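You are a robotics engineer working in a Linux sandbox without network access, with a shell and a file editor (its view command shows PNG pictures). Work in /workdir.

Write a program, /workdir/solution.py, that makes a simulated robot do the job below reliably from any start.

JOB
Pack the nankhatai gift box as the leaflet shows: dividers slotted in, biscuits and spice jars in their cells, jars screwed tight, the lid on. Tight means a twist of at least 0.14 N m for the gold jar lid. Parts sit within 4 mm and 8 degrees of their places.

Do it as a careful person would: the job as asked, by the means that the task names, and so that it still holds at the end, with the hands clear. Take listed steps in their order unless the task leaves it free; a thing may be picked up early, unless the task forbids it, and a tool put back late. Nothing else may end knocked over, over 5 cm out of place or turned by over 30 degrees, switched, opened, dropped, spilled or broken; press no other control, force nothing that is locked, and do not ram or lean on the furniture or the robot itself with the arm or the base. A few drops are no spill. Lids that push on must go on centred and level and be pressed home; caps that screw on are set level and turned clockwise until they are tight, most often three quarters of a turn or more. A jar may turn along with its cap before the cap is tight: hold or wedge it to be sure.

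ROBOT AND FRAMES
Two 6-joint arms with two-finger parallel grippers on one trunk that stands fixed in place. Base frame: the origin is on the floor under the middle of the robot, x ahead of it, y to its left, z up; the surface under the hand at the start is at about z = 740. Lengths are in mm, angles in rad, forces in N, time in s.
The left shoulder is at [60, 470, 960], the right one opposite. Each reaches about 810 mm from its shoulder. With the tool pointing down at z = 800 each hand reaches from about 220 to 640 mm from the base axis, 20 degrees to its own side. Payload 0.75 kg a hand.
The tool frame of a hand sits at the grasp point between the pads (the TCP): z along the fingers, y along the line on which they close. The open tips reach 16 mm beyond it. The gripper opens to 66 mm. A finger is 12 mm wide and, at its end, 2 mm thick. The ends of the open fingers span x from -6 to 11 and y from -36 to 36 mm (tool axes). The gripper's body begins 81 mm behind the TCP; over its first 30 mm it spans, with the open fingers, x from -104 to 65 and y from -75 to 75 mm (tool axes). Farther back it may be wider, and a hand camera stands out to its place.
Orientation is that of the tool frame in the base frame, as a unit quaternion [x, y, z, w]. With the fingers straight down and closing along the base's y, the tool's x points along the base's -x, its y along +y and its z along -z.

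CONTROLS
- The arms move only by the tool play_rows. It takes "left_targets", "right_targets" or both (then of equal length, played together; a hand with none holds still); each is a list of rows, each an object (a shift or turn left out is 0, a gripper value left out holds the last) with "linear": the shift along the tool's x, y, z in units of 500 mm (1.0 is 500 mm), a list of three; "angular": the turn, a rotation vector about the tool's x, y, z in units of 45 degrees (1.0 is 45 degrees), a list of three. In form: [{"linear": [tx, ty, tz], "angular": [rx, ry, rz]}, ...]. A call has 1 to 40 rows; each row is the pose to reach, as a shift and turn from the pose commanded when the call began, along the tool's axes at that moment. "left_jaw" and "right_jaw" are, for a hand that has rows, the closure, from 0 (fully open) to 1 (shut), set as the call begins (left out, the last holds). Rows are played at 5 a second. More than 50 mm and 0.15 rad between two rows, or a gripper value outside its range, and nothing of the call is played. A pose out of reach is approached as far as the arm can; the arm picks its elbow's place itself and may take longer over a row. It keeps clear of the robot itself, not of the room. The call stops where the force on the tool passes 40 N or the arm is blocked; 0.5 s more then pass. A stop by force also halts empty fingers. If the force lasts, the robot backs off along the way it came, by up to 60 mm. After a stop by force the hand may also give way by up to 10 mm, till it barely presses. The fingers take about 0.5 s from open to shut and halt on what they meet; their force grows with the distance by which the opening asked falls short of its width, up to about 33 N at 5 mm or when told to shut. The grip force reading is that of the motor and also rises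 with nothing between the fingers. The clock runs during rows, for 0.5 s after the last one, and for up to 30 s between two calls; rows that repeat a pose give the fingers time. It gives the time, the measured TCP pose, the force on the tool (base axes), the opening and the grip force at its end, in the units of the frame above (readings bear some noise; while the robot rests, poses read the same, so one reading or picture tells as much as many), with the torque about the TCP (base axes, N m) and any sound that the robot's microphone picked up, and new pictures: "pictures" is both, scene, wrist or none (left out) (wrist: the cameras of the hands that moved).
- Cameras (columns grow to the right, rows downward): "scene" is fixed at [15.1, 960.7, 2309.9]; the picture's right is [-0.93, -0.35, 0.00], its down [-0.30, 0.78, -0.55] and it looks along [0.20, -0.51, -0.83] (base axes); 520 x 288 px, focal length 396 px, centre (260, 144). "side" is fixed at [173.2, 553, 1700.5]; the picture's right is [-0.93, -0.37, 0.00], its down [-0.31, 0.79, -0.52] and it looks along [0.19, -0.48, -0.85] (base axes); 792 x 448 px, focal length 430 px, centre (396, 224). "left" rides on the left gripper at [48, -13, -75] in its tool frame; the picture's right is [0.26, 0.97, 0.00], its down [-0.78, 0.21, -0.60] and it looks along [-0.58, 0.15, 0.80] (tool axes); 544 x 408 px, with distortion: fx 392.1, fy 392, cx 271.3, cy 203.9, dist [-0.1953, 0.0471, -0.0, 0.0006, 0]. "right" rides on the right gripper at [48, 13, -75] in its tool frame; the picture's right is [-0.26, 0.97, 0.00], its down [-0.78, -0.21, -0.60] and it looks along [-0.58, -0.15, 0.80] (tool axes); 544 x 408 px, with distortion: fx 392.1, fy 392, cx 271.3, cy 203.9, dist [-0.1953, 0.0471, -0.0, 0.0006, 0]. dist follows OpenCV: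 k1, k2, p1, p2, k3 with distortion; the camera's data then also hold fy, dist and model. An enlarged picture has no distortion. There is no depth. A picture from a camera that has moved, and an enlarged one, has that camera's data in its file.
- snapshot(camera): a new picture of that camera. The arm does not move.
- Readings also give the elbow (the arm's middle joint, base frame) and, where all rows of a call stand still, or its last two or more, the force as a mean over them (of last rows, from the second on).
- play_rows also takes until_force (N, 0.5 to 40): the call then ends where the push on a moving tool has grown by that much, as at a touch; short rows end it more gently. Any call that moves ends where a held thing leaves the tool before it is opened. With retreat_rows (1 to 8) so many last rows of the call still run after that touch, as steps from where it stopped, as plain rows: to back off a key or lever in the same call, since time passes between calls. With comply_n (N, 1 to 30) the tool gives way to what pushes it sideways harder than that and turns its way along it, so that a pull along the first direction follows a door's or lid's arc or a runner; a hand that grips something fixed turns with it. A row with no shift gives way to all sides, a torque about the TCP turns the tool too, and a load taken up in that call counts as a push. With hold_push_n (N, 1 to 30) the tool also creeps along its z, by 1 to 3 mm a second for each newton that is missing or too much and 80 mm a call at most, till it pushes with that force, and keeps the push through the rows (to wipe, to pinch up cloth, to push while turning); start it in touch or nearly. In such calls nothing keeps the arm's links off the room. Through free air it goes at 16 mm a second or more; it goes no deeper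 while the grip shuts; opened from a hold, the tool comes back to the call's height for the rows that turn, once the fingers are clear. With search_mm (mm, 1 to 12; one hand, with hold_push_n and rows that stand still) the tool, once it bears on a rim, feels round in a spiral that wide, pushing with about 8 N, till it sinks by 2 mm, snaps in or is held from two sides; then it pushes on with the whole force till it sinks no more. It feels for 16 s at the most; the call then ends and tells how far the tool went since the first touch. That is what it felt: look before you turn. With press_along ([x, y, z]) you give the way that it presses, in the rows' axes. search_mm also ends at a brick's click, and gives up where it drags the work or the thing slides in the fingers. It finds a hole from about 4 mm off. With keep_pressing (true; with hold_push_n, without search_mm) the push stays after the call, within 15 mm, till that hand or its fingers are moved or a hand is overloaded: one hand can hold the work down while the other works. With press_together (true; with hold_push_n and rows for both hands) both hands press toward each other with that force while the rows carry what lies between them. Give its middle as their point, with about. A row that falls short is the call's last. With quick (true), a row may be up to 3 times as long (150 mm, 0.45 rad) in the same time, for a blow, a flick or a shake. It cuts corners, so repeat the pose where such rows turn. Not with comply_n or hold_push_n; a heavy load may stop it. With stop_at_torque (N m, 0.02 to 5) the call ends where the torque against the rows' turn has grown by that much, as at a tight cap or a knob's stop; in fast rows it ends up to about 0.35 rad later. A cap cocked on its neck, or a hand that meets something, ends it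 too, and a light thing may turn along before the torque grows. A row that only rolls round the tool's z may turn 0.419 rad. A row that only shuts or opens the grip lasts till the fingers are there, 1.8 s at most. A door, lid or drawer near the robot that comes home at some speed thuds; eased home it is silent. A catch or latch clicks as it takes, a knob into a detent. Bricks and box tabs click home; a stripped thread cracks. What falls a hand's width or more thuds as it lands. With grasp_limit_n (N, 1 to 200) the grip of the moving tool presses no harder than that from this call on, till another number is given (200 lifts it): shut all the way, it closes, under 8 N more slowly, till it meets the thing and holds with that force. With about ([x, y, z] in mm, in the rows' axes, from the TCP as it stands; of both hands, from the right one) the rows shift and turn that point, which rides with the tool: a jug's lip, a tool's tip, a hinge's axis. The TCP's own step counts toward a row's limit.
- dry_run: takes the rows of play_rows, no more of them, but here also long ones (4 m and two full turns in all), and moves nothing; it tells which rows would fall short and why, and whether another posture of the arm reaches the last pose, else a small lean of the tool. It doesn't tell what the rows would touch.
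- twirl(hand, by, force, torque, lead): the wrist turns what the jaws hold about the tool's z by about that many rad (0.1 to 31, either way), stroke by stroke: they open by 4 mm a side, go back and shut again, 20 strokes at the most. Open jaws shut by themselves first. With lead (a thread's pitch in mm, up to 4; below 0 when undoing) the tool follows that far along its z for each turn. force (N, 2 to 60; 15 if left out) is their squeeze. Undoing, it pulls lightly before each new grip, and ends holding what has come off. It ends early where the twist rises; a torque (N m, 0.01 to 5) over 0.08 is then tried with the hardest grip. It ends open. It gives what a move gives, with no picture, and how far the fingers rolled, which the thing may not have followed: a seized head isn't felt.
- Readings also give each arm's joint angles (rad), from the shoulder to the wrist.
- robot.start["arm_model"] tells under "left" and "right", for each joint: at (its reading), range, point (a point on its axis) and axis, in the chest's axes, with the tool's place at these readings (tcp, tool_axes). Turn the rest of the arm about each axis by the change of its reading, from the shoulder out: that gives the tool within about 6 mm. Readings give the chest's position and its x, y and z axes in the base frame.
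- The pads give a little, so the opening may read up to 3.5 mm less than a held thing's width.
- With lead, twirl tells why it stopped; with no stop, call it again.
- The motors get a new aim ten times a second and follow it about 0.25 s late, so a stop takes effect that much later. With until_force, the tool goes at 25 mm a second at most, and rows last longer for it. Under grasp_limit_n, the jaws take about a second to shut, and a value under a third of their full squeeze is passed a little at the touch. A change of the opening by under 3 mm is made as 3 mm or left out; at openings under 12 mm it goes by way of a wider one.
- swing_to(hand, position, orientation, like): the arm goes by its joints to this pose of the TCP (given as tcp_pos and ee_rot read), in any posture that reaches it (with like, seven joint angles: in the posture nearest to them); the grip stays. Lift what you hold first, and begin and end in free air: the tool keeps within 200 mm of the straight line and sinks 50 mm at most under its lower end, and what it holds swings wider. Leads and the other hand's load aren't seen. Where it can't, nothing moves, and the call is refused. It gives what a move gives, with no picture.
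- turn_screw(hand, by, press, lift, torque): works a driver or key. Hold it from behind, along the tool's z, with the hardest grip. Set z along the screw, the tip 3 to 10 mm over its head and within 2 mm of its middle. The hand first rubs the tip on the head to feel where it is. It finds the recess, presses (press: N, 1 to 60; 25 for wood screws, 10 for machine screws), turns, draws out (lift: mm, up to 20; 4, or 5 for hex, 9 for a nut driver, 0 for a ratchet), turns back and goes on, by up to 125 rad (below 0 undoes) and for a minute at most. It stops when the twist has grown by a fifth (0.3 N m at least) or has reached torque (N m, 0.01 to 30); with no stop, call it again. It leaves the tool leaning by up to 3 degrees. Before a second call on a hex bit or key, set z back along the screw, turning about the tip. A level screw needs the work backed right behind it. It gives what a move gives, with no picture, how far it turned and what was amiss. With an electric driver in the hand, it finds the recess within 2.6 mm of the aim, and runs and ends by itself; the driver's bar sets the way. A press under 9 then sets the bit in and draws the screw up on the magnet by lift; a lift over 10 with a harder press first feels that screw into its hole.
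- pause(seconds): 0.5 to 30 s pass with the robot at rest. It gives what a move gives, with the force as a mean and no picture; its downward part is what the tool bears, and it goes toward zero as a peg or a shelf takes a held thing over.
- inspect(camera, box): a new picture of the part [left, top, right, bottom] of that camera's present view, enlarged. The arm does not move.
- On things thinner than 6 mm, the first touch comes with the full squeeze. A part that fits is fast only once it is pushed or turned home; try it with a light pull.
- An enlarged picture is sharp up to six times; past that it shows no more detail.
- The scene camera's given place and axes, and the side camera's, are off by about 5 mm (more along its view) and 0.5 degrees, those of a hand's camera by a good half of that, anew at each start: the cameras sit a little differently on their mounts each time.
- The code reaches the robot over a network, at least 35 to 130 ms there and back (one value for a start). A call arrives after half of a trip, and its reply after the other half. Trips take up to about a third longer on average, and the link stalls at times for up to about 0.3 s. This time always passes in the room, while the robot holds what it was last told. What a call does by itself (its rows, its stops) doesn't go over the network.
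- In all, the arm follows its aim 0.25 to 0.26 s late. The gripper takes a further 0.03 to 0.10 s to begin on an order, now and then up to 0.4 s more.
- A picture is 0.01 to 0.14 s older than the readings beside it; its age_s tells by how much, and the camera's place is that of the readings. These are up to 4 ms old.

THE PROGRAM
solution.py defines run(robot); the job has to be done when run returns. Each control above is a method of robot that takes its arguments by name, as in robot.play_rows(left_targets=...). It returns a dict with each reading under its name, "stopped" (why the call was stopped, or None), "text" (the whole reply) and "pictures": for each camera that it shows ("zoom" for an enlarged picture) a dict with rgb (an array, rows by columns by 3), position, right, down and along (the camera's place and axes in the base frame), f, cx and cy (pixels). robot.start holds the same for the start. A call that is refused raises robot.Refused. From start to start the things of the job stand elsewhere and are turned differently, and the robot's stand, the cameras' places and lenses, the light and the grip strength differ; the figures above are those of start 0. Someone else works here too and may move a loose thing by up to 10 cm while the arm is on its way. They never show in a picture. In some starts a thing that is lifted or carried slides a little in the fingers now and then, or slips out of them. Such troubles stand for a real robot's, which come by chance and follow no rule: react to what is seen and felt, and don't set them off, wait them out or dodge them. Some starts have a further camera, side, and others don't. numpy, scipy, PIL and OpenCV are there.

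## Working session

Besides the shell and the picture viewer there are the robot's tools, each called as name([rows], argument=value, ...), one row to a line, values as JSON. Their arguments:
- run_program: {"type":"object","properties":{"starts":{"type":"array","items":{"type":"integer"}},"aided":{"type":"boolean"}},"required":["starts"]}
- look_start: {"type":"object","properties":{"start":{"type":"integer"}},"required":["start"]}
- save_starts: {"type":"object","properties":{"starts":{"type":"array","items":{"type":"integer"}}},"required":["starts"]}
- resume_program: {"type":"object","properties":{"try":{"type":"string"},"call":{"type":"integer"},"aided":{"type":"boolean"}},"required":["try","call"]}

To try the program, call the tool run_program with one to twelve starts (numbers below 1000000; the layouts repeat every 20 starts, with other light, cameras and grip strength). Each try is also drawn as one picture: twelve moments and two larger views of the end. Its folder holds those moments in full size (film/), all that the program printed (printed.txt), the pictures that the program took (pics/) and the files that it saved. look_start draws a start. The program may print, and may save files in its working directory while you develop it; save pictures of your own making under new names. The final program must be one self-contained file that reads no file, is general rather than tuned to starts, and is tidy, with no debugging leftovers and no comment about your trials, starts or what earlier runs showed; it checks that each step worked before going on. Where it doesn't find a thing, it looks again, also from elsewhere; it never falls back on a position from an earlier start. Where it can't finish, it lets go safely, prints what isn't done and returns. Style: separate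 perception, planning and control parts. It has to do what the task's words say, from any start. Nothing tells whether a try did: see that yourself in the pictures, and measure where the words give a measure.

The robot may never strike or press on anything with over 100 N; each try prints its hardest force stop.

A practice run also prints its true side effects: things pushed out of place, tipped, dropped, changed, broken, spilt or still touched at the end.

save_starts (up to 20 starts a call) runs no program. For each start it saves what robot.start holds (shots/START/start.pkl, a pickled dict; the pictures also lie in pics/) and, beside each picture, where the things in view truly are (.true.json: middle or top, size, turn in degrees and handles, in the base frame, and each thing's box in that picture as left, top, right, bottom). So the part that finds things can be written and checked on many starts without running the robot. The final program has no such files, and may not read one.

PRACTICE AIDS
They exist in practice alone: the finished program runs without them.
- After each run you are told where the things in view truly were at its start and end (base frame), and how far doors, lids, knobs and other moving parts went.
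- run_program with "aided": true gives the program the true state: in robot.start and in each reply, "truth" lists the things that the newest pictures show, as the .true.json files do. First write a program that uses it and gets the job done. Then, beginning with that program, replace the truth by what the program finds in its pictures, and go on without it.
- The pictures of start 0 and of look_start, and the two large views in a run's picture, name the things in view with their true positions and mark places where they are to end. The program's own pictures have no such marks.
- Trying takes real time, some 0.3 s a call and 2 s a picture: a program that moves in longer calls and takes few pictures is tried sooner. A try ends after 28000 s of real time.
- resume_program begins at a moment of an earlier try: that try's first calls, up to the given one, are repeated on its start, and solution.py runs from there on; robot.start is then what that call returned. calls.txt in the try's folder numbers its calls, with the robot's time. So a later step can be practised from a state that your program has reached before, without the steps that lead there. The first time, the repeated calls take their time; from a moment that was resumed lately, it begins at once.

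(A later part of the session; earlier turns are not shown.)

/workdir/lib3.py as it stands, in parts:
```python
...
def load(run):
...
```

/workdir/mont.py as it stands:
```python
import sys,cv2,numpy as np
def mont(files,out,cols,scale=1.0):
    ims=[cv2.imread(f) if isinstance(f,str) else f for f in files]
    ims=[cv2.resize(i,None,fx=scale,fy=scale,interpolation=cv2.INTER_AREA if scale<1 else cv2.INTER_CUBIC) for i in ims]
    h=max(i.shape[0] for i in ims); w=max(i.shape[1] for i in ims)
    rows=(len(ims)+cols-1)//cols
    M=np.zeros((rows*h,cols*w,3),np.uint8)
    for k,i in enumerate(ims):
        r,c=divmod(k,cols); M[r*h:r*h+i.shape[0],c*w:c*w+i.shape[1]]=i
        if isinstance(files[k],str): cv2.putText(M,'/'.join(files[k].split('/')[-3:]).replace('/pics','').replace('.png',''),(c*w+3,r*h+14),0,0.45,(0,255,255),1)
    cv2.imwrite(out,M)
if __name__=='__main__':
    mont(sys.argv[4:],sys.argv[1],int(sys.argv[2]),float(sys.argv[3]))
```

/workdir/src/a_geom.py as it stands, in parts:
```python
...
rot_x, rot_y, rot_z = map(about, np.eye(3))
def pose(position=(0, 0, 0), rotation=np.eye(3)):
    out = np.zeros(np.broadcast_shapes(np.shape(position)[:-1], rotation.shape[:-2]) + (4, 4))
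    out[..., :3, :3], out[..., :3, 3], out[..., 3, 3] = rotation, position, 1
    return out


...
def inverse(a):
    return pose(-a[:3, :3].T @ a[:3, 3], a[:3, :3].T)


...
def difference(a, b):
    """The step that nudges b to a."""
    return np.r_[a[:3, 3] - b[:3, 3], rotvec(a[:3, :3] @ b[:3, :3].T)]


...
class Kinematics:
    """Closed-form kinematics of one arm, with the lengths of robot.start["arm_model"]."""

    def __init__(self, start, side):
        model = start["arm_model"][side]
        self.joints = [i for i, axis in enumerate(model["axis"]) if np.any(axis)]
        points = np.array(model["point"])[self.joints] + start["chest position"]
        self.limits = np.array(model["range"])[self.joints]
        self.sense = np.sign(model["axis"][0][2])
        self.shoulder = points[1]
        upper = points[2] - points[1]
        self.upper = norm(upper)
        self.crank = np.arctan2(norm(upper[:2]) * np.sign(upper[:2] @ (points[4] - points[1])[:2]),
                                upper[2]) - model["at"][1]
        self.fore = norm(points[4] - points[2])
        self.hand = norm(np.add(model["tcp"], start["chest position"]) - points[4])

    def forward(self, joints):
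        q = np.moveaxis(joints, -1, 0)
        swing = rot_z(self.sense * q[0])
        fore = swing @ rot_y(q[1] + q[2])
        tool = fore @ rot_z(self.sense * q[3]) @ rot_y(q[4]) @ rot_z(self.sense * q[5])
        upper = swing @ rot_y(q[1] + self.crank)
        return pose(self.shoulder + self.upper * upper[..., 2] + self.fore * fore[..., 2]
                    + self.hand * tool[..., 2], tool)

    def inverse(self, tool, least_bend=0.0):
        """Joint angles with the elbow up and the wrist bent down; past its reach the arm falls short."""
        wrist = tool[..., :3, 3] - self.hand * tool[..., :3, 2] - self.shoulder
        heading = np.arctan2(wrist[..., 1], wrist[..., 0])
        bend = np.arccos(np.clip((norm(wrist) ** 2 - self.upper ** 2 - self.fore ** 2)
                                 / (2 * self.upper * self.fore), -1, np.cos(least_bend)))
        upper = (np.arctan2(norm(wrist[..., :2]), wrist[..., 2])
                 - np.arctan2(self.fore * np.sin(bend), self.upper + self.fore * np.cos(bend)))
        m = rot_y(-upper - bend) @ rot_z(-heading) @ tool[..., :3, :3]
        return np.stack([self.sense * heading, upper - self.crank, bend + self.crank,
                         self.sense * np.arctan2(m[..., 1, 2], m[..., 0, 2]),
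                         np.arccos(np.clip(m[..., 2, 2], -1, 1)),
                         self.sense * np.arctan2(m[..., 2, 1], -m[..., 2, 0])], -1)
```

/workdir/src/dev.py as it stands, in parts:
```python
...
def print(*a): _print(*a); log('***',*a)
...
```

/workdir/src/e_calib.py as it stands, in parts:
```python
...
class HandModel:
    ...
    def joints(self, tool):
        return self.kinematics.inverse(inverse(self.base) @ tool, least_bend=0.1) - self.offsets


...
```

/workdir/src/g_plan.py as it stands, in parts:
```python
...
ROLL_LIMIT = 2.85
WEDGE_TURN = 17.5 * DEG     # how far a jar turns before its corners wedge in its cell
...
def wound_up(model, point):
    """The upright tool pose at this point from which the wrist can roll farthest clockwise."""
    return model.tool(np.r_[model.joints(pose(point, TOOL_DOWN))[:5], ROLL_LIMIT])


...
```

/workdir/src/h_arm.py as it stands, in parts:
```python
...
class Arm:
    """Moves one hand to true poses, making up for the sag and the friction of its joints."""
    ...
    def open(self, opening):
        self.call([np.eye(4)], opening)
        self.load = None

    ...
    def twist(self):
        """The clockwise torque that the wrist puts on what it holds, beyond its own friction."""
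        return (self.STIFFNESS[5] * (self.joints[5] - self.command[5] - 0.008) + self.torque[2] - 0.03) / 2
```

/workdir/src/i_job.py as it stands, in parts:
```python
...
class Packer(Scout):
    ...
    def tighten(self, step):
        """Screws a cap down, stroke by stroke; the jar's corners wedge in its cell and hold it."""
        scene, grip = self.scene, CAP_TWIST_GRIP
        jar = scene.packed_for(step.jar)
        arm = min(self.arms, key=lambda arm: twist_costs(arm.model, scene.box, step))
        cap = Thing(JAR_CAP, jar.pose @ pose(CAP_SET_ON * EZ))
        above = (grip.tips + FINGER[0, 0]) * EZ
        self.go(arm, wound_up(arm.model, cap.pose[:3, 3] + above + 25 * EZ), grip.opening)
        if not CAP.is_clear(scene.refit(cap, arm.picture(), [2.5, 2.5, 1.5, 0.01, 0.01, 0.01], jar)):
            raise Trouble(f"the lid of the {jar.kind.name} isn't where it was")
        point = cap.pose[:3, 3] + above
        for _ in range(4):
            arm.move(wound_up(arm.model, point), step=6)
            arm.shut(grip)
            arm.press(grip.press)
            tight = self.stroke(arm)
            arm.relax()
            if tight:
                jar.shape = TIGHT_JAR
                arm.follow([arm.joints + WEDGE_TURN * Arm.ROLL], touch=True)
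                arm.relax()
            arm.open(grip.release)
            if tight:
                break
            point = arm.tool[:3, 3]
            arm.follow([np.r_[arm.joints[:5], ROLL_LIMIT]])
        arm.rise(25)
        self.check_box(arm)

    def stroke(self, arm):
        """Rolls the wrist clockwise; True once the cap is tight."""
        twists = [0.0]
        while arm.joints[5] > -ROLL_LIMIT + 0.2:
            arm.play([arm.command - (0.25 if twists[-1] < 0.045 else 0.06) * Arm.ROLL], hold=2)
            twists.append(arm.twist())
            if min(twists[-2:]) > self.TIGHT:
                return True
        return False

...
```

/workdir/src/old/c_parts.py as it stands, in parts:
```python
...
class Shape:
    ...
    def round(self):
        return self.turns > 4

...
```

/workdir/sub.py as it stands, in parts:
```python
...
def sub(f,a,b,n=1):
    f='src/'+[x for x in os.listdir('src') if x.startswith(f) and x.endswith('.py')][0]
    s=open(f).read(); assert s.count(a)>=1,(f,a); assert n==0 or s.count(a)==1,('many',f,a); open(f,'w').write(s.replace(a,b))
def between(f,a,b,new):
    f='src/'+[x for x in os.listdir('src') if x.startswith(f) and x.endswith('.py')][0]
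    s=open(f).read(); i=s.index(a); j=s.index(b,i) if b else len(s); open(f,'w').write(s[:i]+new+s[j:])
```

```bash
cd /workdir; cat src/dev.py lib4.py show.py crops.py lg.sh sub.py build.sh
```

```text
# ---- development aids
import pickle, time, os, sys, builtins, functools
np.set_printoptions(precision=1,suppress=True,linewidth=200)
def fmt(d): return '['+' '.join('%.1f'%v for v in np.r_[d[:3],d[3:]/DEG])+']'
class D: n=0; f=None; last=None; tag=[]; fits=[]; npic=0; t=0
_print=print
def log(*a): D.log.write(' '.join(str(x) for x in a)+'\n'); D.log.flush()
def print(*a): _print(*a); log('***',*a)
class Log:
    def __init__(s,robot): s._r=robot; s.start=robot.start; s.Refused=robot.Refused
    def __getattr__(s,n):
        def f(**kw):
            r=getattr(s._r,n)(**kw); D.n+=1; D.t=r.get('t',D.t)
            if 't' in r: D.last=r
            extra=[l for l in r['text'].split('\n') if not l.startswith(('left_','right_','t:','chest','pictures','truth','taken','left joints','right joints'))]
            if r['stopped'] or extra: log('   !!',D.n,r['stopped'],extra)
            return r
        return f
def _named():
    g={k:v for k,v in globals().items() if isinstance(v,(Kind,Shape,Grip,type)) and getattr(v,'__module__',None)==Kind.__module__}
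    g.update({'STEP%d'%i:s for i,s in enumerate(STEPS)}); return g
def dumps(o):
    import io; names={id(v):k for k,v in _named().items()}; f=io.BytesIO()
    p=type('P',(pickle.Pickler,),{'persistent_id':lambda s,o:'robot' if isinstance(o,Log) else names.get(id(o))})(f); p.dump(o); return f.getvalue()
def loads(b,robot=None):
    import io; g=_named(); g['robot']=robot
    return type('U',(pickle.Unpickler,),{'persistent_load':lambda s,p:g[p]})(io.BytesIO(b)).load()
def wrap(owner,name,after=None,before=None):
    raw=owner[name] if isinstance(owner,dict) else owner.__dict__[name]; static=isinstance(raw,staticmethod); fn=raw.__func__ if static else raw
    def w(*a,**k):
        D.tag.append(name)
        try:
            b=before(*a,**k) if before else None
            r=fn(*a,**k)
        finally: D.tag.pop()
        if after: after(r,b,*a,**k)
        return r
    if isinstance(owner,dict): owner[name]=w
    else: setattr(owner,name,staticmethod(w) if static else w)
G=globals()
def _pic(p,_,arm):
    D.npic+=1; q=dict(rgb=cv2.imencode('.jpg',p.rgb.astype(np.uint8),[1,97,cv2.IMWRITE_JPEG_SAMPLING_FACTOR,cv2.IMWRITE_JPEG_SAMPLING_FACTOR_444])[1].tobytes(),f=p.focal[0],fy=p.focal[1],cx=p.centre[0]+.5,cy=p.centre[1]+.5,dist=p.dist)
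    pickle.dump((D.npic,'/'.join(D.tag),arm.side,q,p.camera,arm.cast.copy(),arm.tool,arm.gap,dumps((D.packer.scene,arm.load))),D.f); D.f.flush()
def _fit(r,*a,**k): D.prev=getattr(D,"fit",None); D.fit=r
def fs(): return '%d/%d'%(D.fit.matched,D.fit.seen)
def install():
    Packer.PATIENCE=4
    wrap(Arm,'picture',_pic); wrap(G,'fit_outline',_fit)
    for n in ('look_closely','find_box','check_box','take','put','line_up','survey','follow_traces','recover','tighten'): wrap(Scout if n in Scout.__dict__ else Packer,n)
    wrap(Scout,'sight_box',lambda r,_,s,arm,c,v: log('  p%d sight'%D.npic,arm.side,fs(),r is not None,'cost %.0f'%c.cost))
    wrap(G,'search_box',lambda r,*a: log('  p%d search_box'%D.npic,r and ('%d/%d'%(r.matched,r.seen),r.pose[:3,3],round(yaw_of(r.pose)/DEG))))
    wrap(G,'fit_resting',lambda r,_,ps,shape,spot,*a: 'take_stock' in D.tag or log('  p%d resting %d/%d'%(D.npic,r.matched,r.seen),fmt(difference(r.pose@pose(shape.middle*EZ),spot)),'z %.1f'%r.pose[2,3]))
    wrap(Scene,'take_stock',lambda r,b,s,p: log('  p%d stock'%D.npic,[(t.kind.name[:6],*t.pose[:3,3].round().astype(int).tolist(),round(tilt_of(t.pose)/DEG)) for t in s.things if t not in b],'missing',[k.name for k in KINDS if s.missing(k)]),lambda s,p:list(s.things))
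    wrap(Scene,'refit_box',lambda r,b,s,*a: log('  p%d box'%D.npic,fs(),fmt(difference(D.fit.pose,b)),'' if r is not None else 'BAD'),lambda s,*a:s.box)
    def _refit(r,b,s,t,*a):
        f='%d/%d'%(r.matched,r.seen); bad='' if t.shape.is_clear(r) else 'BAD'
        if t.packed:
            at=inverse(s.box)@r.pose; d=min((difference(at,p) for p in s.place_for(t.packed)@t.shape.alike),key=lambda d:norm(d[3:]))
            log('    p%d in box'%D.npic,t.kind.name,f,fmt(d),'moved',(r.pose-b)[:2,3],bad,'' if s.is_in_place(t) else 'OFF')
        else: log('  p%d refit'%D.npic,t.kind.name,f,fmt(difference(r.pose,b)),bad)
    wrap(Scene,'refit',_refit,lambda s,t,*a:t.pose)
    wrap(G,'refit_hold',lambda r,_,p,tool,shape,hold: log('  p%d held'%D.npic,*['%d/%d %s'%(f.matched,f.seen,fmt(difference(inverse(tool)@f.pose,inverse(hold)))) for f in (D.prev,D.fit)],'BAD' if r is hold else ''))
    wrap(Arm,'move',lambda r,_,arm,T,*a,**k: set(D.tag)&{'lower','take','tighten','slide_box'} and log('     move c%d'%D.n,fmt(difference(arm.tool,T)),'e%.2f'%arm.joints[2],'tilt %.0f'%(tilt_of(T)/DEG),'gap',arm.gap))
    wrap(Arm,'press',lambda r,b,arm,f: log('     press',f,fmt(difference(arm.tool,b)),D.last[arm.side+'_ft_force']),lambda arm,f:arm.tool)
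    wrap(Arm,'wiggle',lambda r,b,arm,T: log('     wiggle',fmt(difference(arm.tool,T))))
    wrap(Arm,'shut',lambda r,b,arm,g: log('     shut c%d'%D.n,arm.gap,fmt(difference(arm.tool,b))),lambda arm,g:arm.tool)
    wrap(Arm,'twist',lambda r,_,arm: D.fits.append('%.2f:%.0f/%.0f'%(arm.joints[5],(arm.joints[5]-arm.command[5])*1000,arm.torque[2]*100)))
    def _stroke(r,*a): log('     stroke',r,' '.join(D.fits)); D.fits.clear()
    wrap(Packer,'stroke',_stroke)
    wrap(Packer,'lower',lambda r,_,arm,place: log('  lower',r,fmt(difference(arm.tool@inverse(arm.load.hold),place))))
    wrap(Packer,'slide_box',None,lambda s,arm,sl: log('SLIDE',arm.side,sl.path[0][:2,3],round(yaw_of(sl.path[0])/DEG),'->',sl.path[-1][:2,3],round(yaw_of(sl.path[-1])/DEG),len(sl.path)))
    def _do(s,step):
        pickle.dump((D.n,D.npic,dumps(s)),D.ck); D.ck.flush(); log('STEP',STEPS.index(step),step.name,'call',D.n,'t %.0f'%D.t,'real %.0f'%(time.time()-D.t0))
    wrap(Packer,'do',None,_do)
    wrap(Scout,'locate',None,lambda s,arm,t: log('  locate',arm.side,t.kind.name,t.pose[:3,3]))
    def _init(r,_,s,robot):
        D.packer=s
        if RESUME:
            f=open('/workdir/runs/%s/ck.pkl'%RESUME[0],'rb')
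            while D.n!=RESUME[1]: D.n,D.npic,b=pickle.load(f)
            s.__dict__.update(loads(b,robot).__dict__); s.explore=lambda:None; del s.__dict__['explore']; Scout.explore=lambda s:None
    wrap(Scout,'__init__',_init)
RESUME=None
_run=run
def run(robot):
    D.f=open('pics.pkl','wb'); D.ck=open('ck.pkl','wb'); D.log=open('dev.txt','w'); D.t0=time.time(); install()
    if RESUME:
        st=pickle.load(open('/workdir/shots/0/start.pkl','rb')); robot.start.setdefault('arm_model',st['arm_model']); robot.start['pictures']=st['pictures']
    _run(Log(robot)); log('END calls',D.n,'pics',D.npic,'t %.0f'%D.t,'real %.0f'%(time.time()-D.t0))
import pickle,cv2,numpy as np,glob,time,io,sys
exec(''.join(open(f'/workdir/src/{n}.py').read() for n in ('a_geom','b_vision','c_parts','d_find','e_calib','f_scene','g_plan','h_arm','i_job')))
from mont import mont
np.set_printoptions(precision=1,suppress=True,linewidth=200)
_l=open('/workdir/lib2.py').read(); exec(_l[_l.index('def ray'):_l.index('def log(')])
def fmt(d): return '['+' '.join('%.1f'%v for v in np.r_[d[:3],d[3:]/DEG])+']'
def loads(b):
    g=dict(globals()); g.update({'STEP%d'%i:s for i,s in enumerate(STEPS)}); g['robot']=None
    return type('U',(pickle.Unpickler,),{'persistent_load':lambda s,p:g[p]})(io.BytesIO(b)).load()
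def rundir(r): return glob.glob('/workdir/runs/%03d_*'%r)[0] if isinstance(r,int) else '/workdir/runs/'+r
def raw(r):
    f=open(rundir(r)+'/pics.pkl','rb'); out={}
    while 1:
        try: v=pickle.load(f); out[v[0]]=v
        except EOFError: return out
def getpic(v):
    n,tag,side,q,cam,cast,tool,gap,st=v; q=dict(q); q['rgb']=cv2.imdecode(np.frombuffer(q['rgb'],np.uint8),1)
    p=Picture(q,cam,cast); p.n=n; p.tag=tag; p.side=side; p.tool=tool; p.gap=gap; p.scene,p.load=loads(st); return fingers(p)
def overlay(p,k=1.5,things=True):
    sc=p.scene; im=draw(p,box_outline,sc.box if sc.box is not None else np.eye(4),k,col=(255,255,0))
    for t in sc.things if things else []:
        P=p.tool@inverse(p.load.hold) if p.load and p.load.thing is t else t.pose
        if (P[:3,3]-p.camera[:3,3])@p.camera[:3,2]>30: draw(p,t.shape.outline,P,k,im,(0,255,0))
    cv2.putText(im,str(p.n),(5,20),0,.7,(0,255,255),2); return im
def sheet(ims,cols,name='v/o.png'):
    h=max(i.shape[0] for i in ims); w=max(i.shape[1] for i in ims); rows=-(-len(ims)//cols); out=np.zeros((rows*h,cols*w,3),np.uint8)
    for i,m in enumerate(ims): out[i//cols*h:i//cols*h+m.shape[0],i%cols*w:i%cols*w+m.shape[1]]=m
    cv2.imwrite('/workdir/'+name,out)
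from lib4 import *
r=sys.argv[1]; R=raw(int(r) if r.isdigit() else r); ns=[int(x) for x in sys.argv[2:]]
sheet([overlay(getpic(R[n]),1.5 if len(ns)<=4 else 1) for n in ns],2 if len(ns)<=4 else 3)
from lib4 import *
# crops.py run:n:kindprefix ...   crop round a thing, with the outline at the pose that it had before this picture
ims=[]
for a in sys.argv[1:]:
    r,n,k=a.split(':'); p=getpic(raw(r)[int(n)]); sc=p.scene
    ts=[t for t in sc.things if t.kind.name.startswith(k)]
    P=lambda t: p.tool@inverse(p.load.hold) if p.load and p.load.thing is t else (sc.box@sc.place_for(t.packed) if t.packed else t.pose)
    t=min(ts,key=lambda t:(not t.packed,norm(p.project(P(t)[:3,3])-[272,150])))
    c=p.project(apply(P(t),t.shape.middle*.6*EZ)); s=int(50*392/norm(p.camera[:3,3]-P(t)[:3,3])); K=400/(2*s)
    im=draw(p,t.shape.outline,P(t),K,col=(0,255,0)); pad=400; im=cv2.copyMakeBorder(im,pad,pad,pad,pad,0)
    x,y=(c*K+pad).astype(int); im=im[max(y-200,0):y+200,max(x-200,0):x+200].copy(); cv2.putText(im,a[9:],(5,20),0,.6,(0,255,255),2); ims.append(im)
sheet(ims,4)
#!/bin/bash
# lg.sh run from to : compact log between two patterns
sed -n "/$2/,/$3/p" runs/$1/dev.txt | grep -v "in box.*moved \[ *-\?0\.[0-9]* *-\?0\.[0-9]* *\]  $" | grep -v " sight " | sed 's/^ *//; s/ gap [0-9.]*$//; s/the commanded pose.*//' | cut -c1-${4:-170}
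import os; os.chdir('/workdir')
def sub(f,a,b,n=1):
    f='src/'+[x for x in os.listdir('src') if x.startswith(f) and x.endswith('.py')][0]
    s=open(f).read(); assert s.count(a)>=1,(f,a); assert n==0 or s.count(a)==1,('many',f,a); open(f,'w').write(s.replace(a,b))
def between(f,a,b,new):
    f='src/'+[x for x in os.listdir('src') if x.startswith(f) and x.endswith('.py')][0]
    s=open(f).read(); i=s.index(a); j=s.index(b,i) if b else len(s); open(f,'w').write(s[:i]+new+s[j:])
#!/bin/bash
cd /workdir/src; out=""; for n in "$@"; do out="$out $n.py"; done; cat $out > ../solution.py; python3 -m pyflakes ../solution.py 2>/dev/null | head; python3 -m py_compile ../solution.py
```

```bash
cd /workdir; cat > e10.py <<'EOF'
from sub import *
sub('a_','''        self.limits = np.array(model["range"])[self.joints]
        self.sense = np.sign(model["axis"][0][2])
''','''        sense = np.sign(model["axis"][0][2]) ** np.array([1, 0, 0, 1, 0, 1])
        self.limits = np.sort(np.array(model["range"])[self.joints] * sense[:, None], 1)
''')
sub('a_','rot_z(self.sense * q[0])','rot_z(q[0])')
sub('a_','rot_z(self.sense * q[3]) @ rot_y(q[4]) @ rot_z(self.sense * q[5])','rot_z(q[3]) @ rot_y(q[4]) @ rot_z(q[5])')
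between('a_','        return np.stack([self.sense * heading',None,'''        return np.stack([heading, upper - self.crank, bend + self.crank, np.arctan2(m[..., 1, 2], m[..., 0, 2]),
                         np.arccos(np.clip(m[..., 2, 2], -1, 1)), np.arctan2(m[..., 2, 1], -m[..., 2, 0])], -1)
''')
sub('a_','"""Closed-form kinematics of one arm, with the lengths of robot.start["arm_model"]."""','"""Closed-form kinematics with the lengths of robot.start["arm_model"]; both arms\' angles count the same way."""')
sub('a_','''        self.joints = [i for i, axis in enumerate(model["axis"]) if np.any(axis)]
        points = np.array(model["point"])[self.joints] + start["chest position"]''','''        joints = np.any(model["axis"], 1)
        points = np.array(model["point"])[joints] + start["chest position"]''')
sub('a_','np.array(model["range"])[self.joints]','np.array(model["range"])[joints]')
sub('g_','[:5], ROLL_LIMIT])','[:5], -ROLL_LIMIT])')
sub('i_','arm.joints + WEDGE_TURN * Arm.ROLL','arm.joints - WEDGE_TURN * Arm.ROLL')
sub('i_','np.r_[arm.joints[:5], ROLL_LIMIT]','np.r_[arm.joints[:5], -ROLL_LIMIT]')
sub('i_','arm.joints[5] > -ROLL_LIMIT + 0.2','arm.joints[5] < ROLL_LIMIT - 0.2')
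sub('i_','arm.command - (0.25','arm.command + (0.25')
sub('h_','(self.joints[5] - self.command[5] - 0.008)','(self.command[5] - self.joints[5] - 0.008)')
sub('dev',"(arm.joints[5]-arm.command[5])*1000","(arm.command[5]-arm.joints[5])*1000")
EOF
python3 e10.py; python3 - <<'EOF'
from lib4 import *
st=pickle.load(open('/workdir/shots/0/start.pkl','rb'))
for s in ('left','right'):
    k=Kinematics(st,s); print(k.limits.round(2).tolist(), st['arm_model'][s]['range'])
    T=pose(st[s+'_tcp_pos'],Rotation.from_quat(st[s+'_ee_rot']).as_matrix()); q=k.inverse(T); print(q.round(3).tolist(), st[s+'_joint angles'], difference(k.forward(q),T))
EOF
for s in 80 82 83 85 86; do echo "== $s"; cat runs/031_start$s/printed.txt | head -30; done
```

```text
[[-3.05, 3.05], [-1.82, 1.22], [0.03, 3.11], [-3.05, 3.05], [-1.83, 2.2], [-3.05, 3.05]] [[-3.05433, 3.05433], [-1.81514, 1.22173], [0.0, 0.0], [0.03491, 3.10669], [-3.05433, 3.05433], [-1.8326, 2.19911], [-3.05433, 3.05433]]
[-0.921, 0.358, 1.332, 0.001, 1.466, -0.917] [0.922, 0.36, 0.0, 1.33, 0.0, 1.468, 0.916] [ 0. -0.  0. -0. -0.  0.]
[[-3.05, 3.05], [-1.82, 1.22], [0.03, 3.11], [-3.05, 3.05], [-1.83, 2.2], [-3.05, 3.05]] [[-3.05433, 3.05433], [-1.81514, 1.22173], [0.0, 0.0], [0.03491, 3.10669], [-3.05433, 3.05433], [-1.8326, 2.19911], [-3.05433, 3.05433]]
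[0.748, 0.276, 1.433, -0.002, 1.449, 0.742] [0.747, 0.278, 0.0, 1.431, 0.0, 1.45, 0.742] [ 0.  0.  0.  0. -0.  0.]
== 80
The short divider has caught on something.
The short divider has caught on something.
The saffron jar isn't in its place.
Trouble: the right arm stopped: stopped in row 7 (right hand): the held thing left the tool; the commanded pose is now the measured one.
Trouble: the rose biscuit is no longer where it was.
The rose biscuit isn't in its place.
Not done: 2 steps, from 'rose biscuit in its place' on.
== 82
The jar lid has caught on something.
The pistachio jar isn't in its place.
The saffron jar isn't in its place.
The saffron jar has caught on something.
The saffron jar has caught on something.
The clove jar isn't in its place.
Trouble: the box is not to be found.
Not done: 10 steps, from 'clove jar in its place' on.
== 83
The short divider has caught on something.
The short divider has caught on something.
The short divider has caught on something.
The short divider has caught on something.
The short divider has caught on something.
Trouble: the short divider won't go in.
The jar lid has caught on something.
The jar lid isn't in its place.
Trouble: the jar lid is no longer where it was.
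The jar lid has caught on something.
The jar lid has caught on something.
The jar lid has caught on something.
The jar lid has caught on something.
The pistachio jar isn't in its place.
The jar lid has caught on something.
Trouble: the jar lid won't go in.
Not done: 13 steps, from 'pistachio jar in its place' on.
== 85
Trouble: the left hand has no place to look from.
Trouble: the left hand has no place to look from.
Trouble: the left hand has no place to look from.
Trouble: the left hand has no place to look from.
Not done: 14 steps, from 'clove jar in its place' on.
== 86
The pistachio jar has caught on something.
The jar lid has caught on something.
The pistachio jar isn't in its place.
Trouble: the right arm stopped: stopped in row 4 (right hand): the held thing left the tool; the commanded pose is now the measured one.
The box lid has caught on something.
Trouble: the box is not to be found.
The box is packed and closed.
```

```bash
cd /workdir; ./lg.sh 031_start83 "STEP 7" "END" 150 | head -150
```

```text
STEP 7 lid on the saffron jar call 311 t 554 real 731
locate left jar lid [425.2 327.2 749. ]
p80 resting 48/48 [-2.6 -0.1 4.2 0.0 0.0 0.6] z 753.2
p81 refit jar lid 48/54 [-1.5 1.0 -0.7 -0.2 -0.1 0.0] 
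move c316 [1.1 -1.2 -0.2 0.1 0.2 0.0] e1.93 tilt 0
move c317 [-0.3 -0.1 -0.8 0.1 0.2 -0.0] e1.94 tilt 0
shut c318 40.7 [-0.6 0.1 -1.6 -0.1 -0.2 -0.1]
move c319 [-1.8 0.6 -2.7 0.1 0.2 -0.2] e1.95 tilt 0
p82 held 33/43 [-0.1 -0.7 0.3 -0.0 0.0 -0.0] 32/42 [-2.8 -0.0 3.8 -0.0 -5.0 0.0] 
p82 box 229/292 [0.9 -0.1 0.4 0.2 0.2 0.2] 
move c322 [-1.3 2.3 -0.9 0.5 0.5 -0.2] e1.44 tilt 0
move c323 [0.4 0.3 -0.7 -0.1 0.1 0.4] e1.44 tilt 0
move c324 [1.0 -2.0 5.6 -0.3 -0.3 -0.0] e1.44 tilt 0
press 2.5 [0.3 -0.4 -1.1 -0.1 -0.2 -0.1] [-3.7, 4.9, 11.0]
press 2.5 [0.3 0.2 -0.8 0.1 -0.3 -0.0] [-1.6, 2.2, 15.6]
lower False [1.8 -2.3 3.7 -0.4 -0.8 -0.2]
*** The jar lid has caught on something.
p83 held 15/45 [0.4 -0.0 0.4 -0.0 0.0 0.0] 34/50 [-1.3 0.5 2.7 -0.1 5.6 0.0] 
p83 box 226/290 [-0.1 -0.4 0.2 0.2 0.2 -0.1] 
p84 held 34/50 [-0.0 0.0 0.0 -0.0 0.0 0.0] 33/50 [-0.0 0.1 0.1 -0.1 0.0 0.0] 
p84 box 238/293 [-0.1 0.4 0.2 0.2 0.2 -0.1] 
move c333 [1.1 -0.8 2.4 -0.6 -0.3 -0.1] e1.57 tilt 5
move c334 [-1.7 0.1 -0.3 0.2 -0.1 -0.1] e1.56 tilt 5
move c335 [-0.3 1.2 -1.2 0.2 0.2 0.3] e1.56 tilt 5
move c336 [1.2 -1.8 4.3 -0.6 -0.2 0.3] e1.56 tilt 5
press 2.5 [-0.7 1.6 -5.1 0.4 0.3 -0.3] [2.0, -2.9, 6.8]
lower True [0.5 -0.3 -0.8 -0.2 0.1 0.0]
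p85 box 379/564 [-0.4 0.1 0.1 0.3 0.0 0.0] 
p85 in box saffron jar 13/14 [-0.8 1.3 0.9 0.0 0.0 -0.1] moved [-0.6 -0.3] BAD 
STEP 8 lid on the pistachio jar call 342 t 593 real 794
locate left jar lid [364.6 400.8 740.5]
p86 resting 46/48 [-0.7 -0.8 3.1 -2.7 -9.4 0.6] z 743.8
p87 refit jar lid 25/48 [0.5 0.4 -0.5 0.2 0.1 0.0] BAD
locate left jar lid [365.9 399.5 743.8]
p88 resting 48/48 [-0.0 -0.2 -0.8 9.3 -8.7 -1.3] z 743.1
p89 refit jar lid 34/58 [-1.0 -0.4 -0.4 0.0 -0.0 -0.0] 
move c351 [-0.3 -0.7 0.7 -0.3 -0.2 -0.1] e2.33 tilt 7
move c352 [-1.7 1.5 -1.5 0.2 0.4 -0.1] e2.33 tilt 7
shut c353 41.0 [0.9 0.1 0.5 -0.0 -0.0 0.3]
move c354 [0.5 1.2 -0.3 0.3 -0.0 0.4] e2.32 tilt 7
p90 held 10/47 [-0.4 -0.4 -0.4 -0.0 -0.0 0.0] 25/36 [-0.4 0.0 -0.6 0.2 -10.1 0.0] 
p90 box 229/285 [0.4 -0.2 -0.2 0.0 -0.0 -0.2] 
p91 held 18/40 [-0.0 -0.6 -0.1 0.0 -0.0 0.0] 31/35 [0.9 -0.8 -1.2 0.3 -2.4 0.0] 
p91 box 249/314 [-0.2 -0.1 -0.1 0.0 0.1 -0.1] 
move c359 [0.4 -0.9 0.4 -0.1 -0.1 -0.2] e0.89 tilt 7
move c360 [0.6 -0.9 5.7 0.0 -0.2 -0.1] e0.89 tilt 7
press 2.5 [0.4 -1.4 -1.4 -0.5 -0.2 -0.0] [1.8, -3.4, 12.2]
press 2.5 [-0.2 0.0 -1.3 -0.2 0.1 -0.2] [3.8, -4.6, 13.3]
lower True [0.9 -2.5 3.0 -0.6 -0.3 -0.3]
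p92 box 397/562 [-0.0 0.4 0.9 -0.0 0.2 0.2] 
p92 in box pistachio jar 12/19 [3.1 -0.4 0.3 -0.0 0.0 1.8] moved [-3.9 -1.3] BAD 
p92 in box jar lid 24/54 [2.4 -3.0 -0.1 0.0 0.0 -0.3] moved [-3.2  0.1] BAD 
p93 box 336/435 [0.2 -0.1 0.2 -0.2 0.3 -0.0] 
p93 in box jar lid 22/48 [4.0 -1.8 -0.1 0.0 0.0 -0.3] moved [-2.1 -1.5] BAD 
p94 box 300/387 [-0.6 -0.1 0.4 -0.1 0.2 0.0] 
p94 in box jar lid 23/60 [5.1 -2.4 -0.1 0.0 0.0 -0.3] moved [-2.7 -2.6] BAD 
*** The jar lid isn't in its place.
STEP 8 lid on the pistachio jar call 371 t 636 real 853
locate left jar lid [344.    7.2 783.9]
p95 resting 26/53 [-2.5 -2.0 2.7 15.7 4.3 -1.5] z 787.1
p96 resting 23/49 [0.2 -1.7 -3.3 -5.4 23.9 2.3] z 781.7
*** Trouble: the jar lid is no longer where it was.
p97 box 399/574 [1.1 -0.2 1.0 -0.0 0.2 -0.0] 
p97 in box pistachio jar 60/92 [4.0 4.2 0.3 -0.0 0.0 2.3] moved [ 0.7 -2.3]  
p98 stock [] missing ['jar lid']
p99 stock [] missing ['jar lid']
p100 stock [] missing ['jar lid']
STEP 8 lid on the pistachio jar call 387 t 654 real 877
locate left jar lid [299.6 178.9 748.4]
p101 resting 48/48 [-1.9 -0.6 2.1 -0.0 0.0 -0.6] z 750.6
p102 refit jar lid 36/54 [-0.1 0.5 -1.1 -0.1 0.6 0.0] 
move c392 [-0.8 -0.6 -0.7 0.2 0.2 -0.4] e1.98 tilt 1
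move c393 [0.2 0.3 0.6 0.0 0.2 -0.0] e1.99 tilt 1
shut c394 40.7 [-0.3 0.3 -1.0 -0.1 -0.1 0.3]
move c395 [-0.0 0.5 -1.2 -0.2 -0.3 0.4] e1.99 tilt 1
p103 held 33/44 [-0.2 -0.3 0.3 -0.0 0.0 -0.0] 35/40 [0.6 -0.5 -0.5 -0.1 -2.6 -0.0] 
p103 box 259/316 [-0.1 -0.2 1.6 -0.2 0.1 -0.0] 
move c398 [0.3 -2.0 3.7 -0.3 -0.2 0.1] e1.07 tilt 0
move c399 [0.3 -1.4 1.0 -0.1 -0.1 -0.0] e1.07 tilt 0
move c400 [0.2 -0.3 -0.4 -0.0 -0.0 -0.3] e1.08 tilt 0
move c401 [1.2 -1.0 8.7 -0.4 -0.3 0.5] e1.08 tilt 0
wiggle [1.0 -0.7 6.9 -0.7 -0.4 0.3]
move c403 [1.1 -0.8 8.6 -0.8 -0.5 0.3] e1.10 tilt 0
lower False [1.3 -1.1 8.6 -0.8 -0.5 0.3]
*** The jar lid has caught on something.
p104 held 12/46 [-0.3 0.2 0.1 0.0 0.0 -0.0] 36/49 [1.2 0.4 0.9 -0.0 11.0 0.0] 
p104 box 256/318 [-0.6 0.4 0.8 0.1 0.4 0.2] 
p105 held 33/49 [0.0 0.1 0.1 -0.0 0.0 0.0] 33/49 [0.1 0.2 0.1 -0.1 0.2 0.0] 
p105 box 202/272 [0.1 -0.0 0.7 -0.0 0.3 -0.0] 
move c410 [-1.2 -1.7 2.7 -0.2 -0.1 -0.1] e1.35 tilt 11
move c411 [-0.0 -1.8 1.6 -0.5 -0.3 0.0] e1.36 tilt 11
move c412 [-0.1 2.0 -0.6 0.3 0.5 -0.2] e1.35 tilt 11
move c413 [2.3 -0.7 7.9 -0.5 -0.3 0.5] e1.36 tilt 11
wiggle [2.5 -2.1 7.2 -0.5 -0.7 0.3]
move c415 [3.0 -2.6 7.5 -0.8 -0.8 0.4] e1.36 tilt 11
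lower False [3.3 -2.8 7.6 -0.8 -0.8 0.4]
*** The jar lid has caught on something.
p106 held 12/51 [-0.9 0.1 0.0 -0.0 0.0 0.0] 17/52 [-0.5 0.1 0.6 -0.0 3.3 -0.0] BAD
p106 box 202/271 [0.7 -0.9 0.3 0.1 0.2 -0.0] 
move c420 [0.5 -2.1 3.2 -0.4 -0.5 -0.0] e1.35 tilt 11
move c421 [-2.3 -0.2 -0.7 0.0 0.4 -0.2] e1.35 tilt 11
move c422 [-0.5 1.3 -0.6 0.4 -0.0 0.1] e1.35 tilt 11
move c423 [0.9 -0.7 8.1 -0.3 -0.3 -0.0] e1.35 tilt 11
wiggle [2.3 -2.1 7.0 -0.7 -0.5 -0.1]
move c425 [2.4 -2.2 8.1 -0.8 -0.5 -0.1] e1.35 tilt 11
lower False [2.5 -2.5 8.1 -0.8 -0.5 -0.1]
*** The jar lid has caught on something.
p107 held 14/50 [-0.7 0.0 -0.0 0.0 0.0 -0.0] 36/52 [1.7 0.0 -1.3 -0.1 11.7 0.1] 
p107 box 194/265 [0.5 -0.5 0.5 0.0 0.2 -0.1] 
p108 held 30/52 [0.1 -0.0 -0.4 0.0 -0.1 -0.0] 34/52 [0.2 -0.2 -1.1 0.1 -0.5 -0.1] 
p108 box 148/247 [1.7 -0.8 -1.0 0.1 0.2 0.9] 
move c432 [-0.1 0.3 2.5 -0.0 -0.1 -0.2] e1.57 tilt 23
move c433 [2.0 -2.6 9.1 -0.9 -0.5 0.3] e1.57 tilt 23
wiggle [2.6 -3.3 6.8 -1.1 -0.4 0.3]
move c435 [2.8 -3.4 8.9 -1.1 -0.5 0.1] e1.57 tilt 23
lower False [2.9 -3.8 9.0 -1.1 -0.5 0.1]
*** The jar lid has caught on something.
p109 held 11/51 [0.2 -0.1 0.2 0.0 0.0 -0.0] 38/49 [3.6 -0.5 -6.5 0.4 17.5 -0.3] 
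p109 box 122/254 [2.6 -1.4 -2.6 0.1 0.4 0.5] BAD
p110 box 207/308 [-2.1 0.1 0.8 0.1 0.0 -0.9] 
SLIDE right [341.9   9.3] -92 -> [350. -40.] -180 14
p111 box 392/588 [-0.2 -0.2 0.5 0.1 0.3 0.1] 
move c446 [-0.2 -1.0 -0.3 0.2 -0.1 -0.0] e1.07 tilt 0
shut c447 7.6 [-0.3 0.0 -0.6 -0.1 0.1 0.0]
move c451 [0.1 0.5 -3.8 -0.3 0.4 -0.1] e1.82 tilt 0
p112 box 412/623 [-2.1 0.9 0.6 0.0 -0.0 0.6] 
p112 in box saffron jar 74/98 [-1.3 2.3 0.9 0.0 0.0 -1.8] moved [1.3 0.4]  
p112 in box pistachio jar 51/92 [6.2 4.6 0.3 -0.0 0.0 1.2] moved [-2.2 -0.5]  OFF
p113 box 396/516 [0.4 0.9 0.3 0.2 0.3 0.1] 
p113 in box pistachio jar 59/92 [7.1 4.7 0.3 -0.0 0.0 -0.0] moved [-0.9 -0.2]  OFF
p114 box 338/433 [0.3 -0.5 0.3 0.2 0.3 0.0] 
p114 in box pistachio jar 52/90 [7.6 4.6 0.3 -0.0 0.0 -3.0] moved [-0.4  0.1]  OFF
*** The pistachio jar isn't in its place.
p114 in box clove jar 52/92 [2.9 2.7 0.4 -0.0 -0.0 1.1] moved [-0.7 -1.2]  
p115 held 45/49 [0.0 -0.1 -0.1 0.0 0.1 -0.1] 34/47 [0.4 -0.6 -3.8 -0.1 -3.1 0.1] 
p115 box 271/326 [-0.7 -0.3 0.4 0.2 0.2 0.2] 
move c461 [2.8 -0.8 1.7 -0.2 0.0 -0.1] e1.17 tilt 40
move c462 [2.8 -0.3 1.3 -0.3 -0.4 0.1] e1.17 tilt 40
move c463 [1.7 1.6 0.4 0.1 -0.1 0.5] e1.17 tilt 40
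move c464 [2.0 -0.1 6.3 0.1 -0.4 -0.1] e1.17 tilt 40
press 2.5 [0.5 -0.3 -0.4 -0.1 -0.0 -0.0] [-3.1, 9.6, 15.6]
press 2.5 [0.0 0.3 -1.5 -0.2 0.5 0.2] [-1.7, 5.9, 18.1]
lower False [2.5 -0.2 4.4 -0.2 0.1 -0.0]
*** The jar lid has caught on something.
*** Trouble: the jar lid won't go in.
p116 box 398/621 [-0.1 -0.7 0.6 -0.0 -0.0 -0.3] 
p116 in box clove jar 54/92 [1.8 2.4 0.4 -0.0 -0.0 1.1] moved [1.1 0.4]  
*** Not done: 13 steps, from 'pistachio jar in its place' on.
END calls 481 pics 116 t 821 real 1177
```

```bash
cd /workdir; python3 show.py 031_start83 86 88 90 91 92 93 103 104 105; cp v/o.png v/o1.png;  python3 crops.py 031_start83:86:jar 031_start83:87:jar 031_start83:88:jar 031_start83:89:jar 031_start83:92:pist 031_start83:93:pist 031_start83:97:pist 031_start83:113:pist; ls runs/031_start83; grep -n -i "end\|true\|cap\|lid" runs/031_start83/*.txt | grep -v dev.txt | head -20
```

```text
calls.txt
ck.pkl
dev.txt
film
film.png
pics
pics.pkl
printed.txt
solution.py
runs/031_start83/printed.txt:7:The jar lid has caught on something.
runs/031_start83/printed.txt:8:The jar lid isn't in its place.
runs/031_start83/printed.txt:9:Trouble: the jar lid is no longer where it was.
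runs/031_start83/printed.txt:10:The jar lid has caught on something.
runs/031_start83/printed.txt:11:The jar lid has caught on something.
runs/031_start83/printed.txt:12:The jar lid has caught on something.
runs/031_start83/printed.txt:13:The jar lid has caught on something.
runs/031_start83/printed.txt:15:The jar lid has caught on something.
runs/031_start83/printed.txt:16:Trouble: the jar lid won't go in.
```

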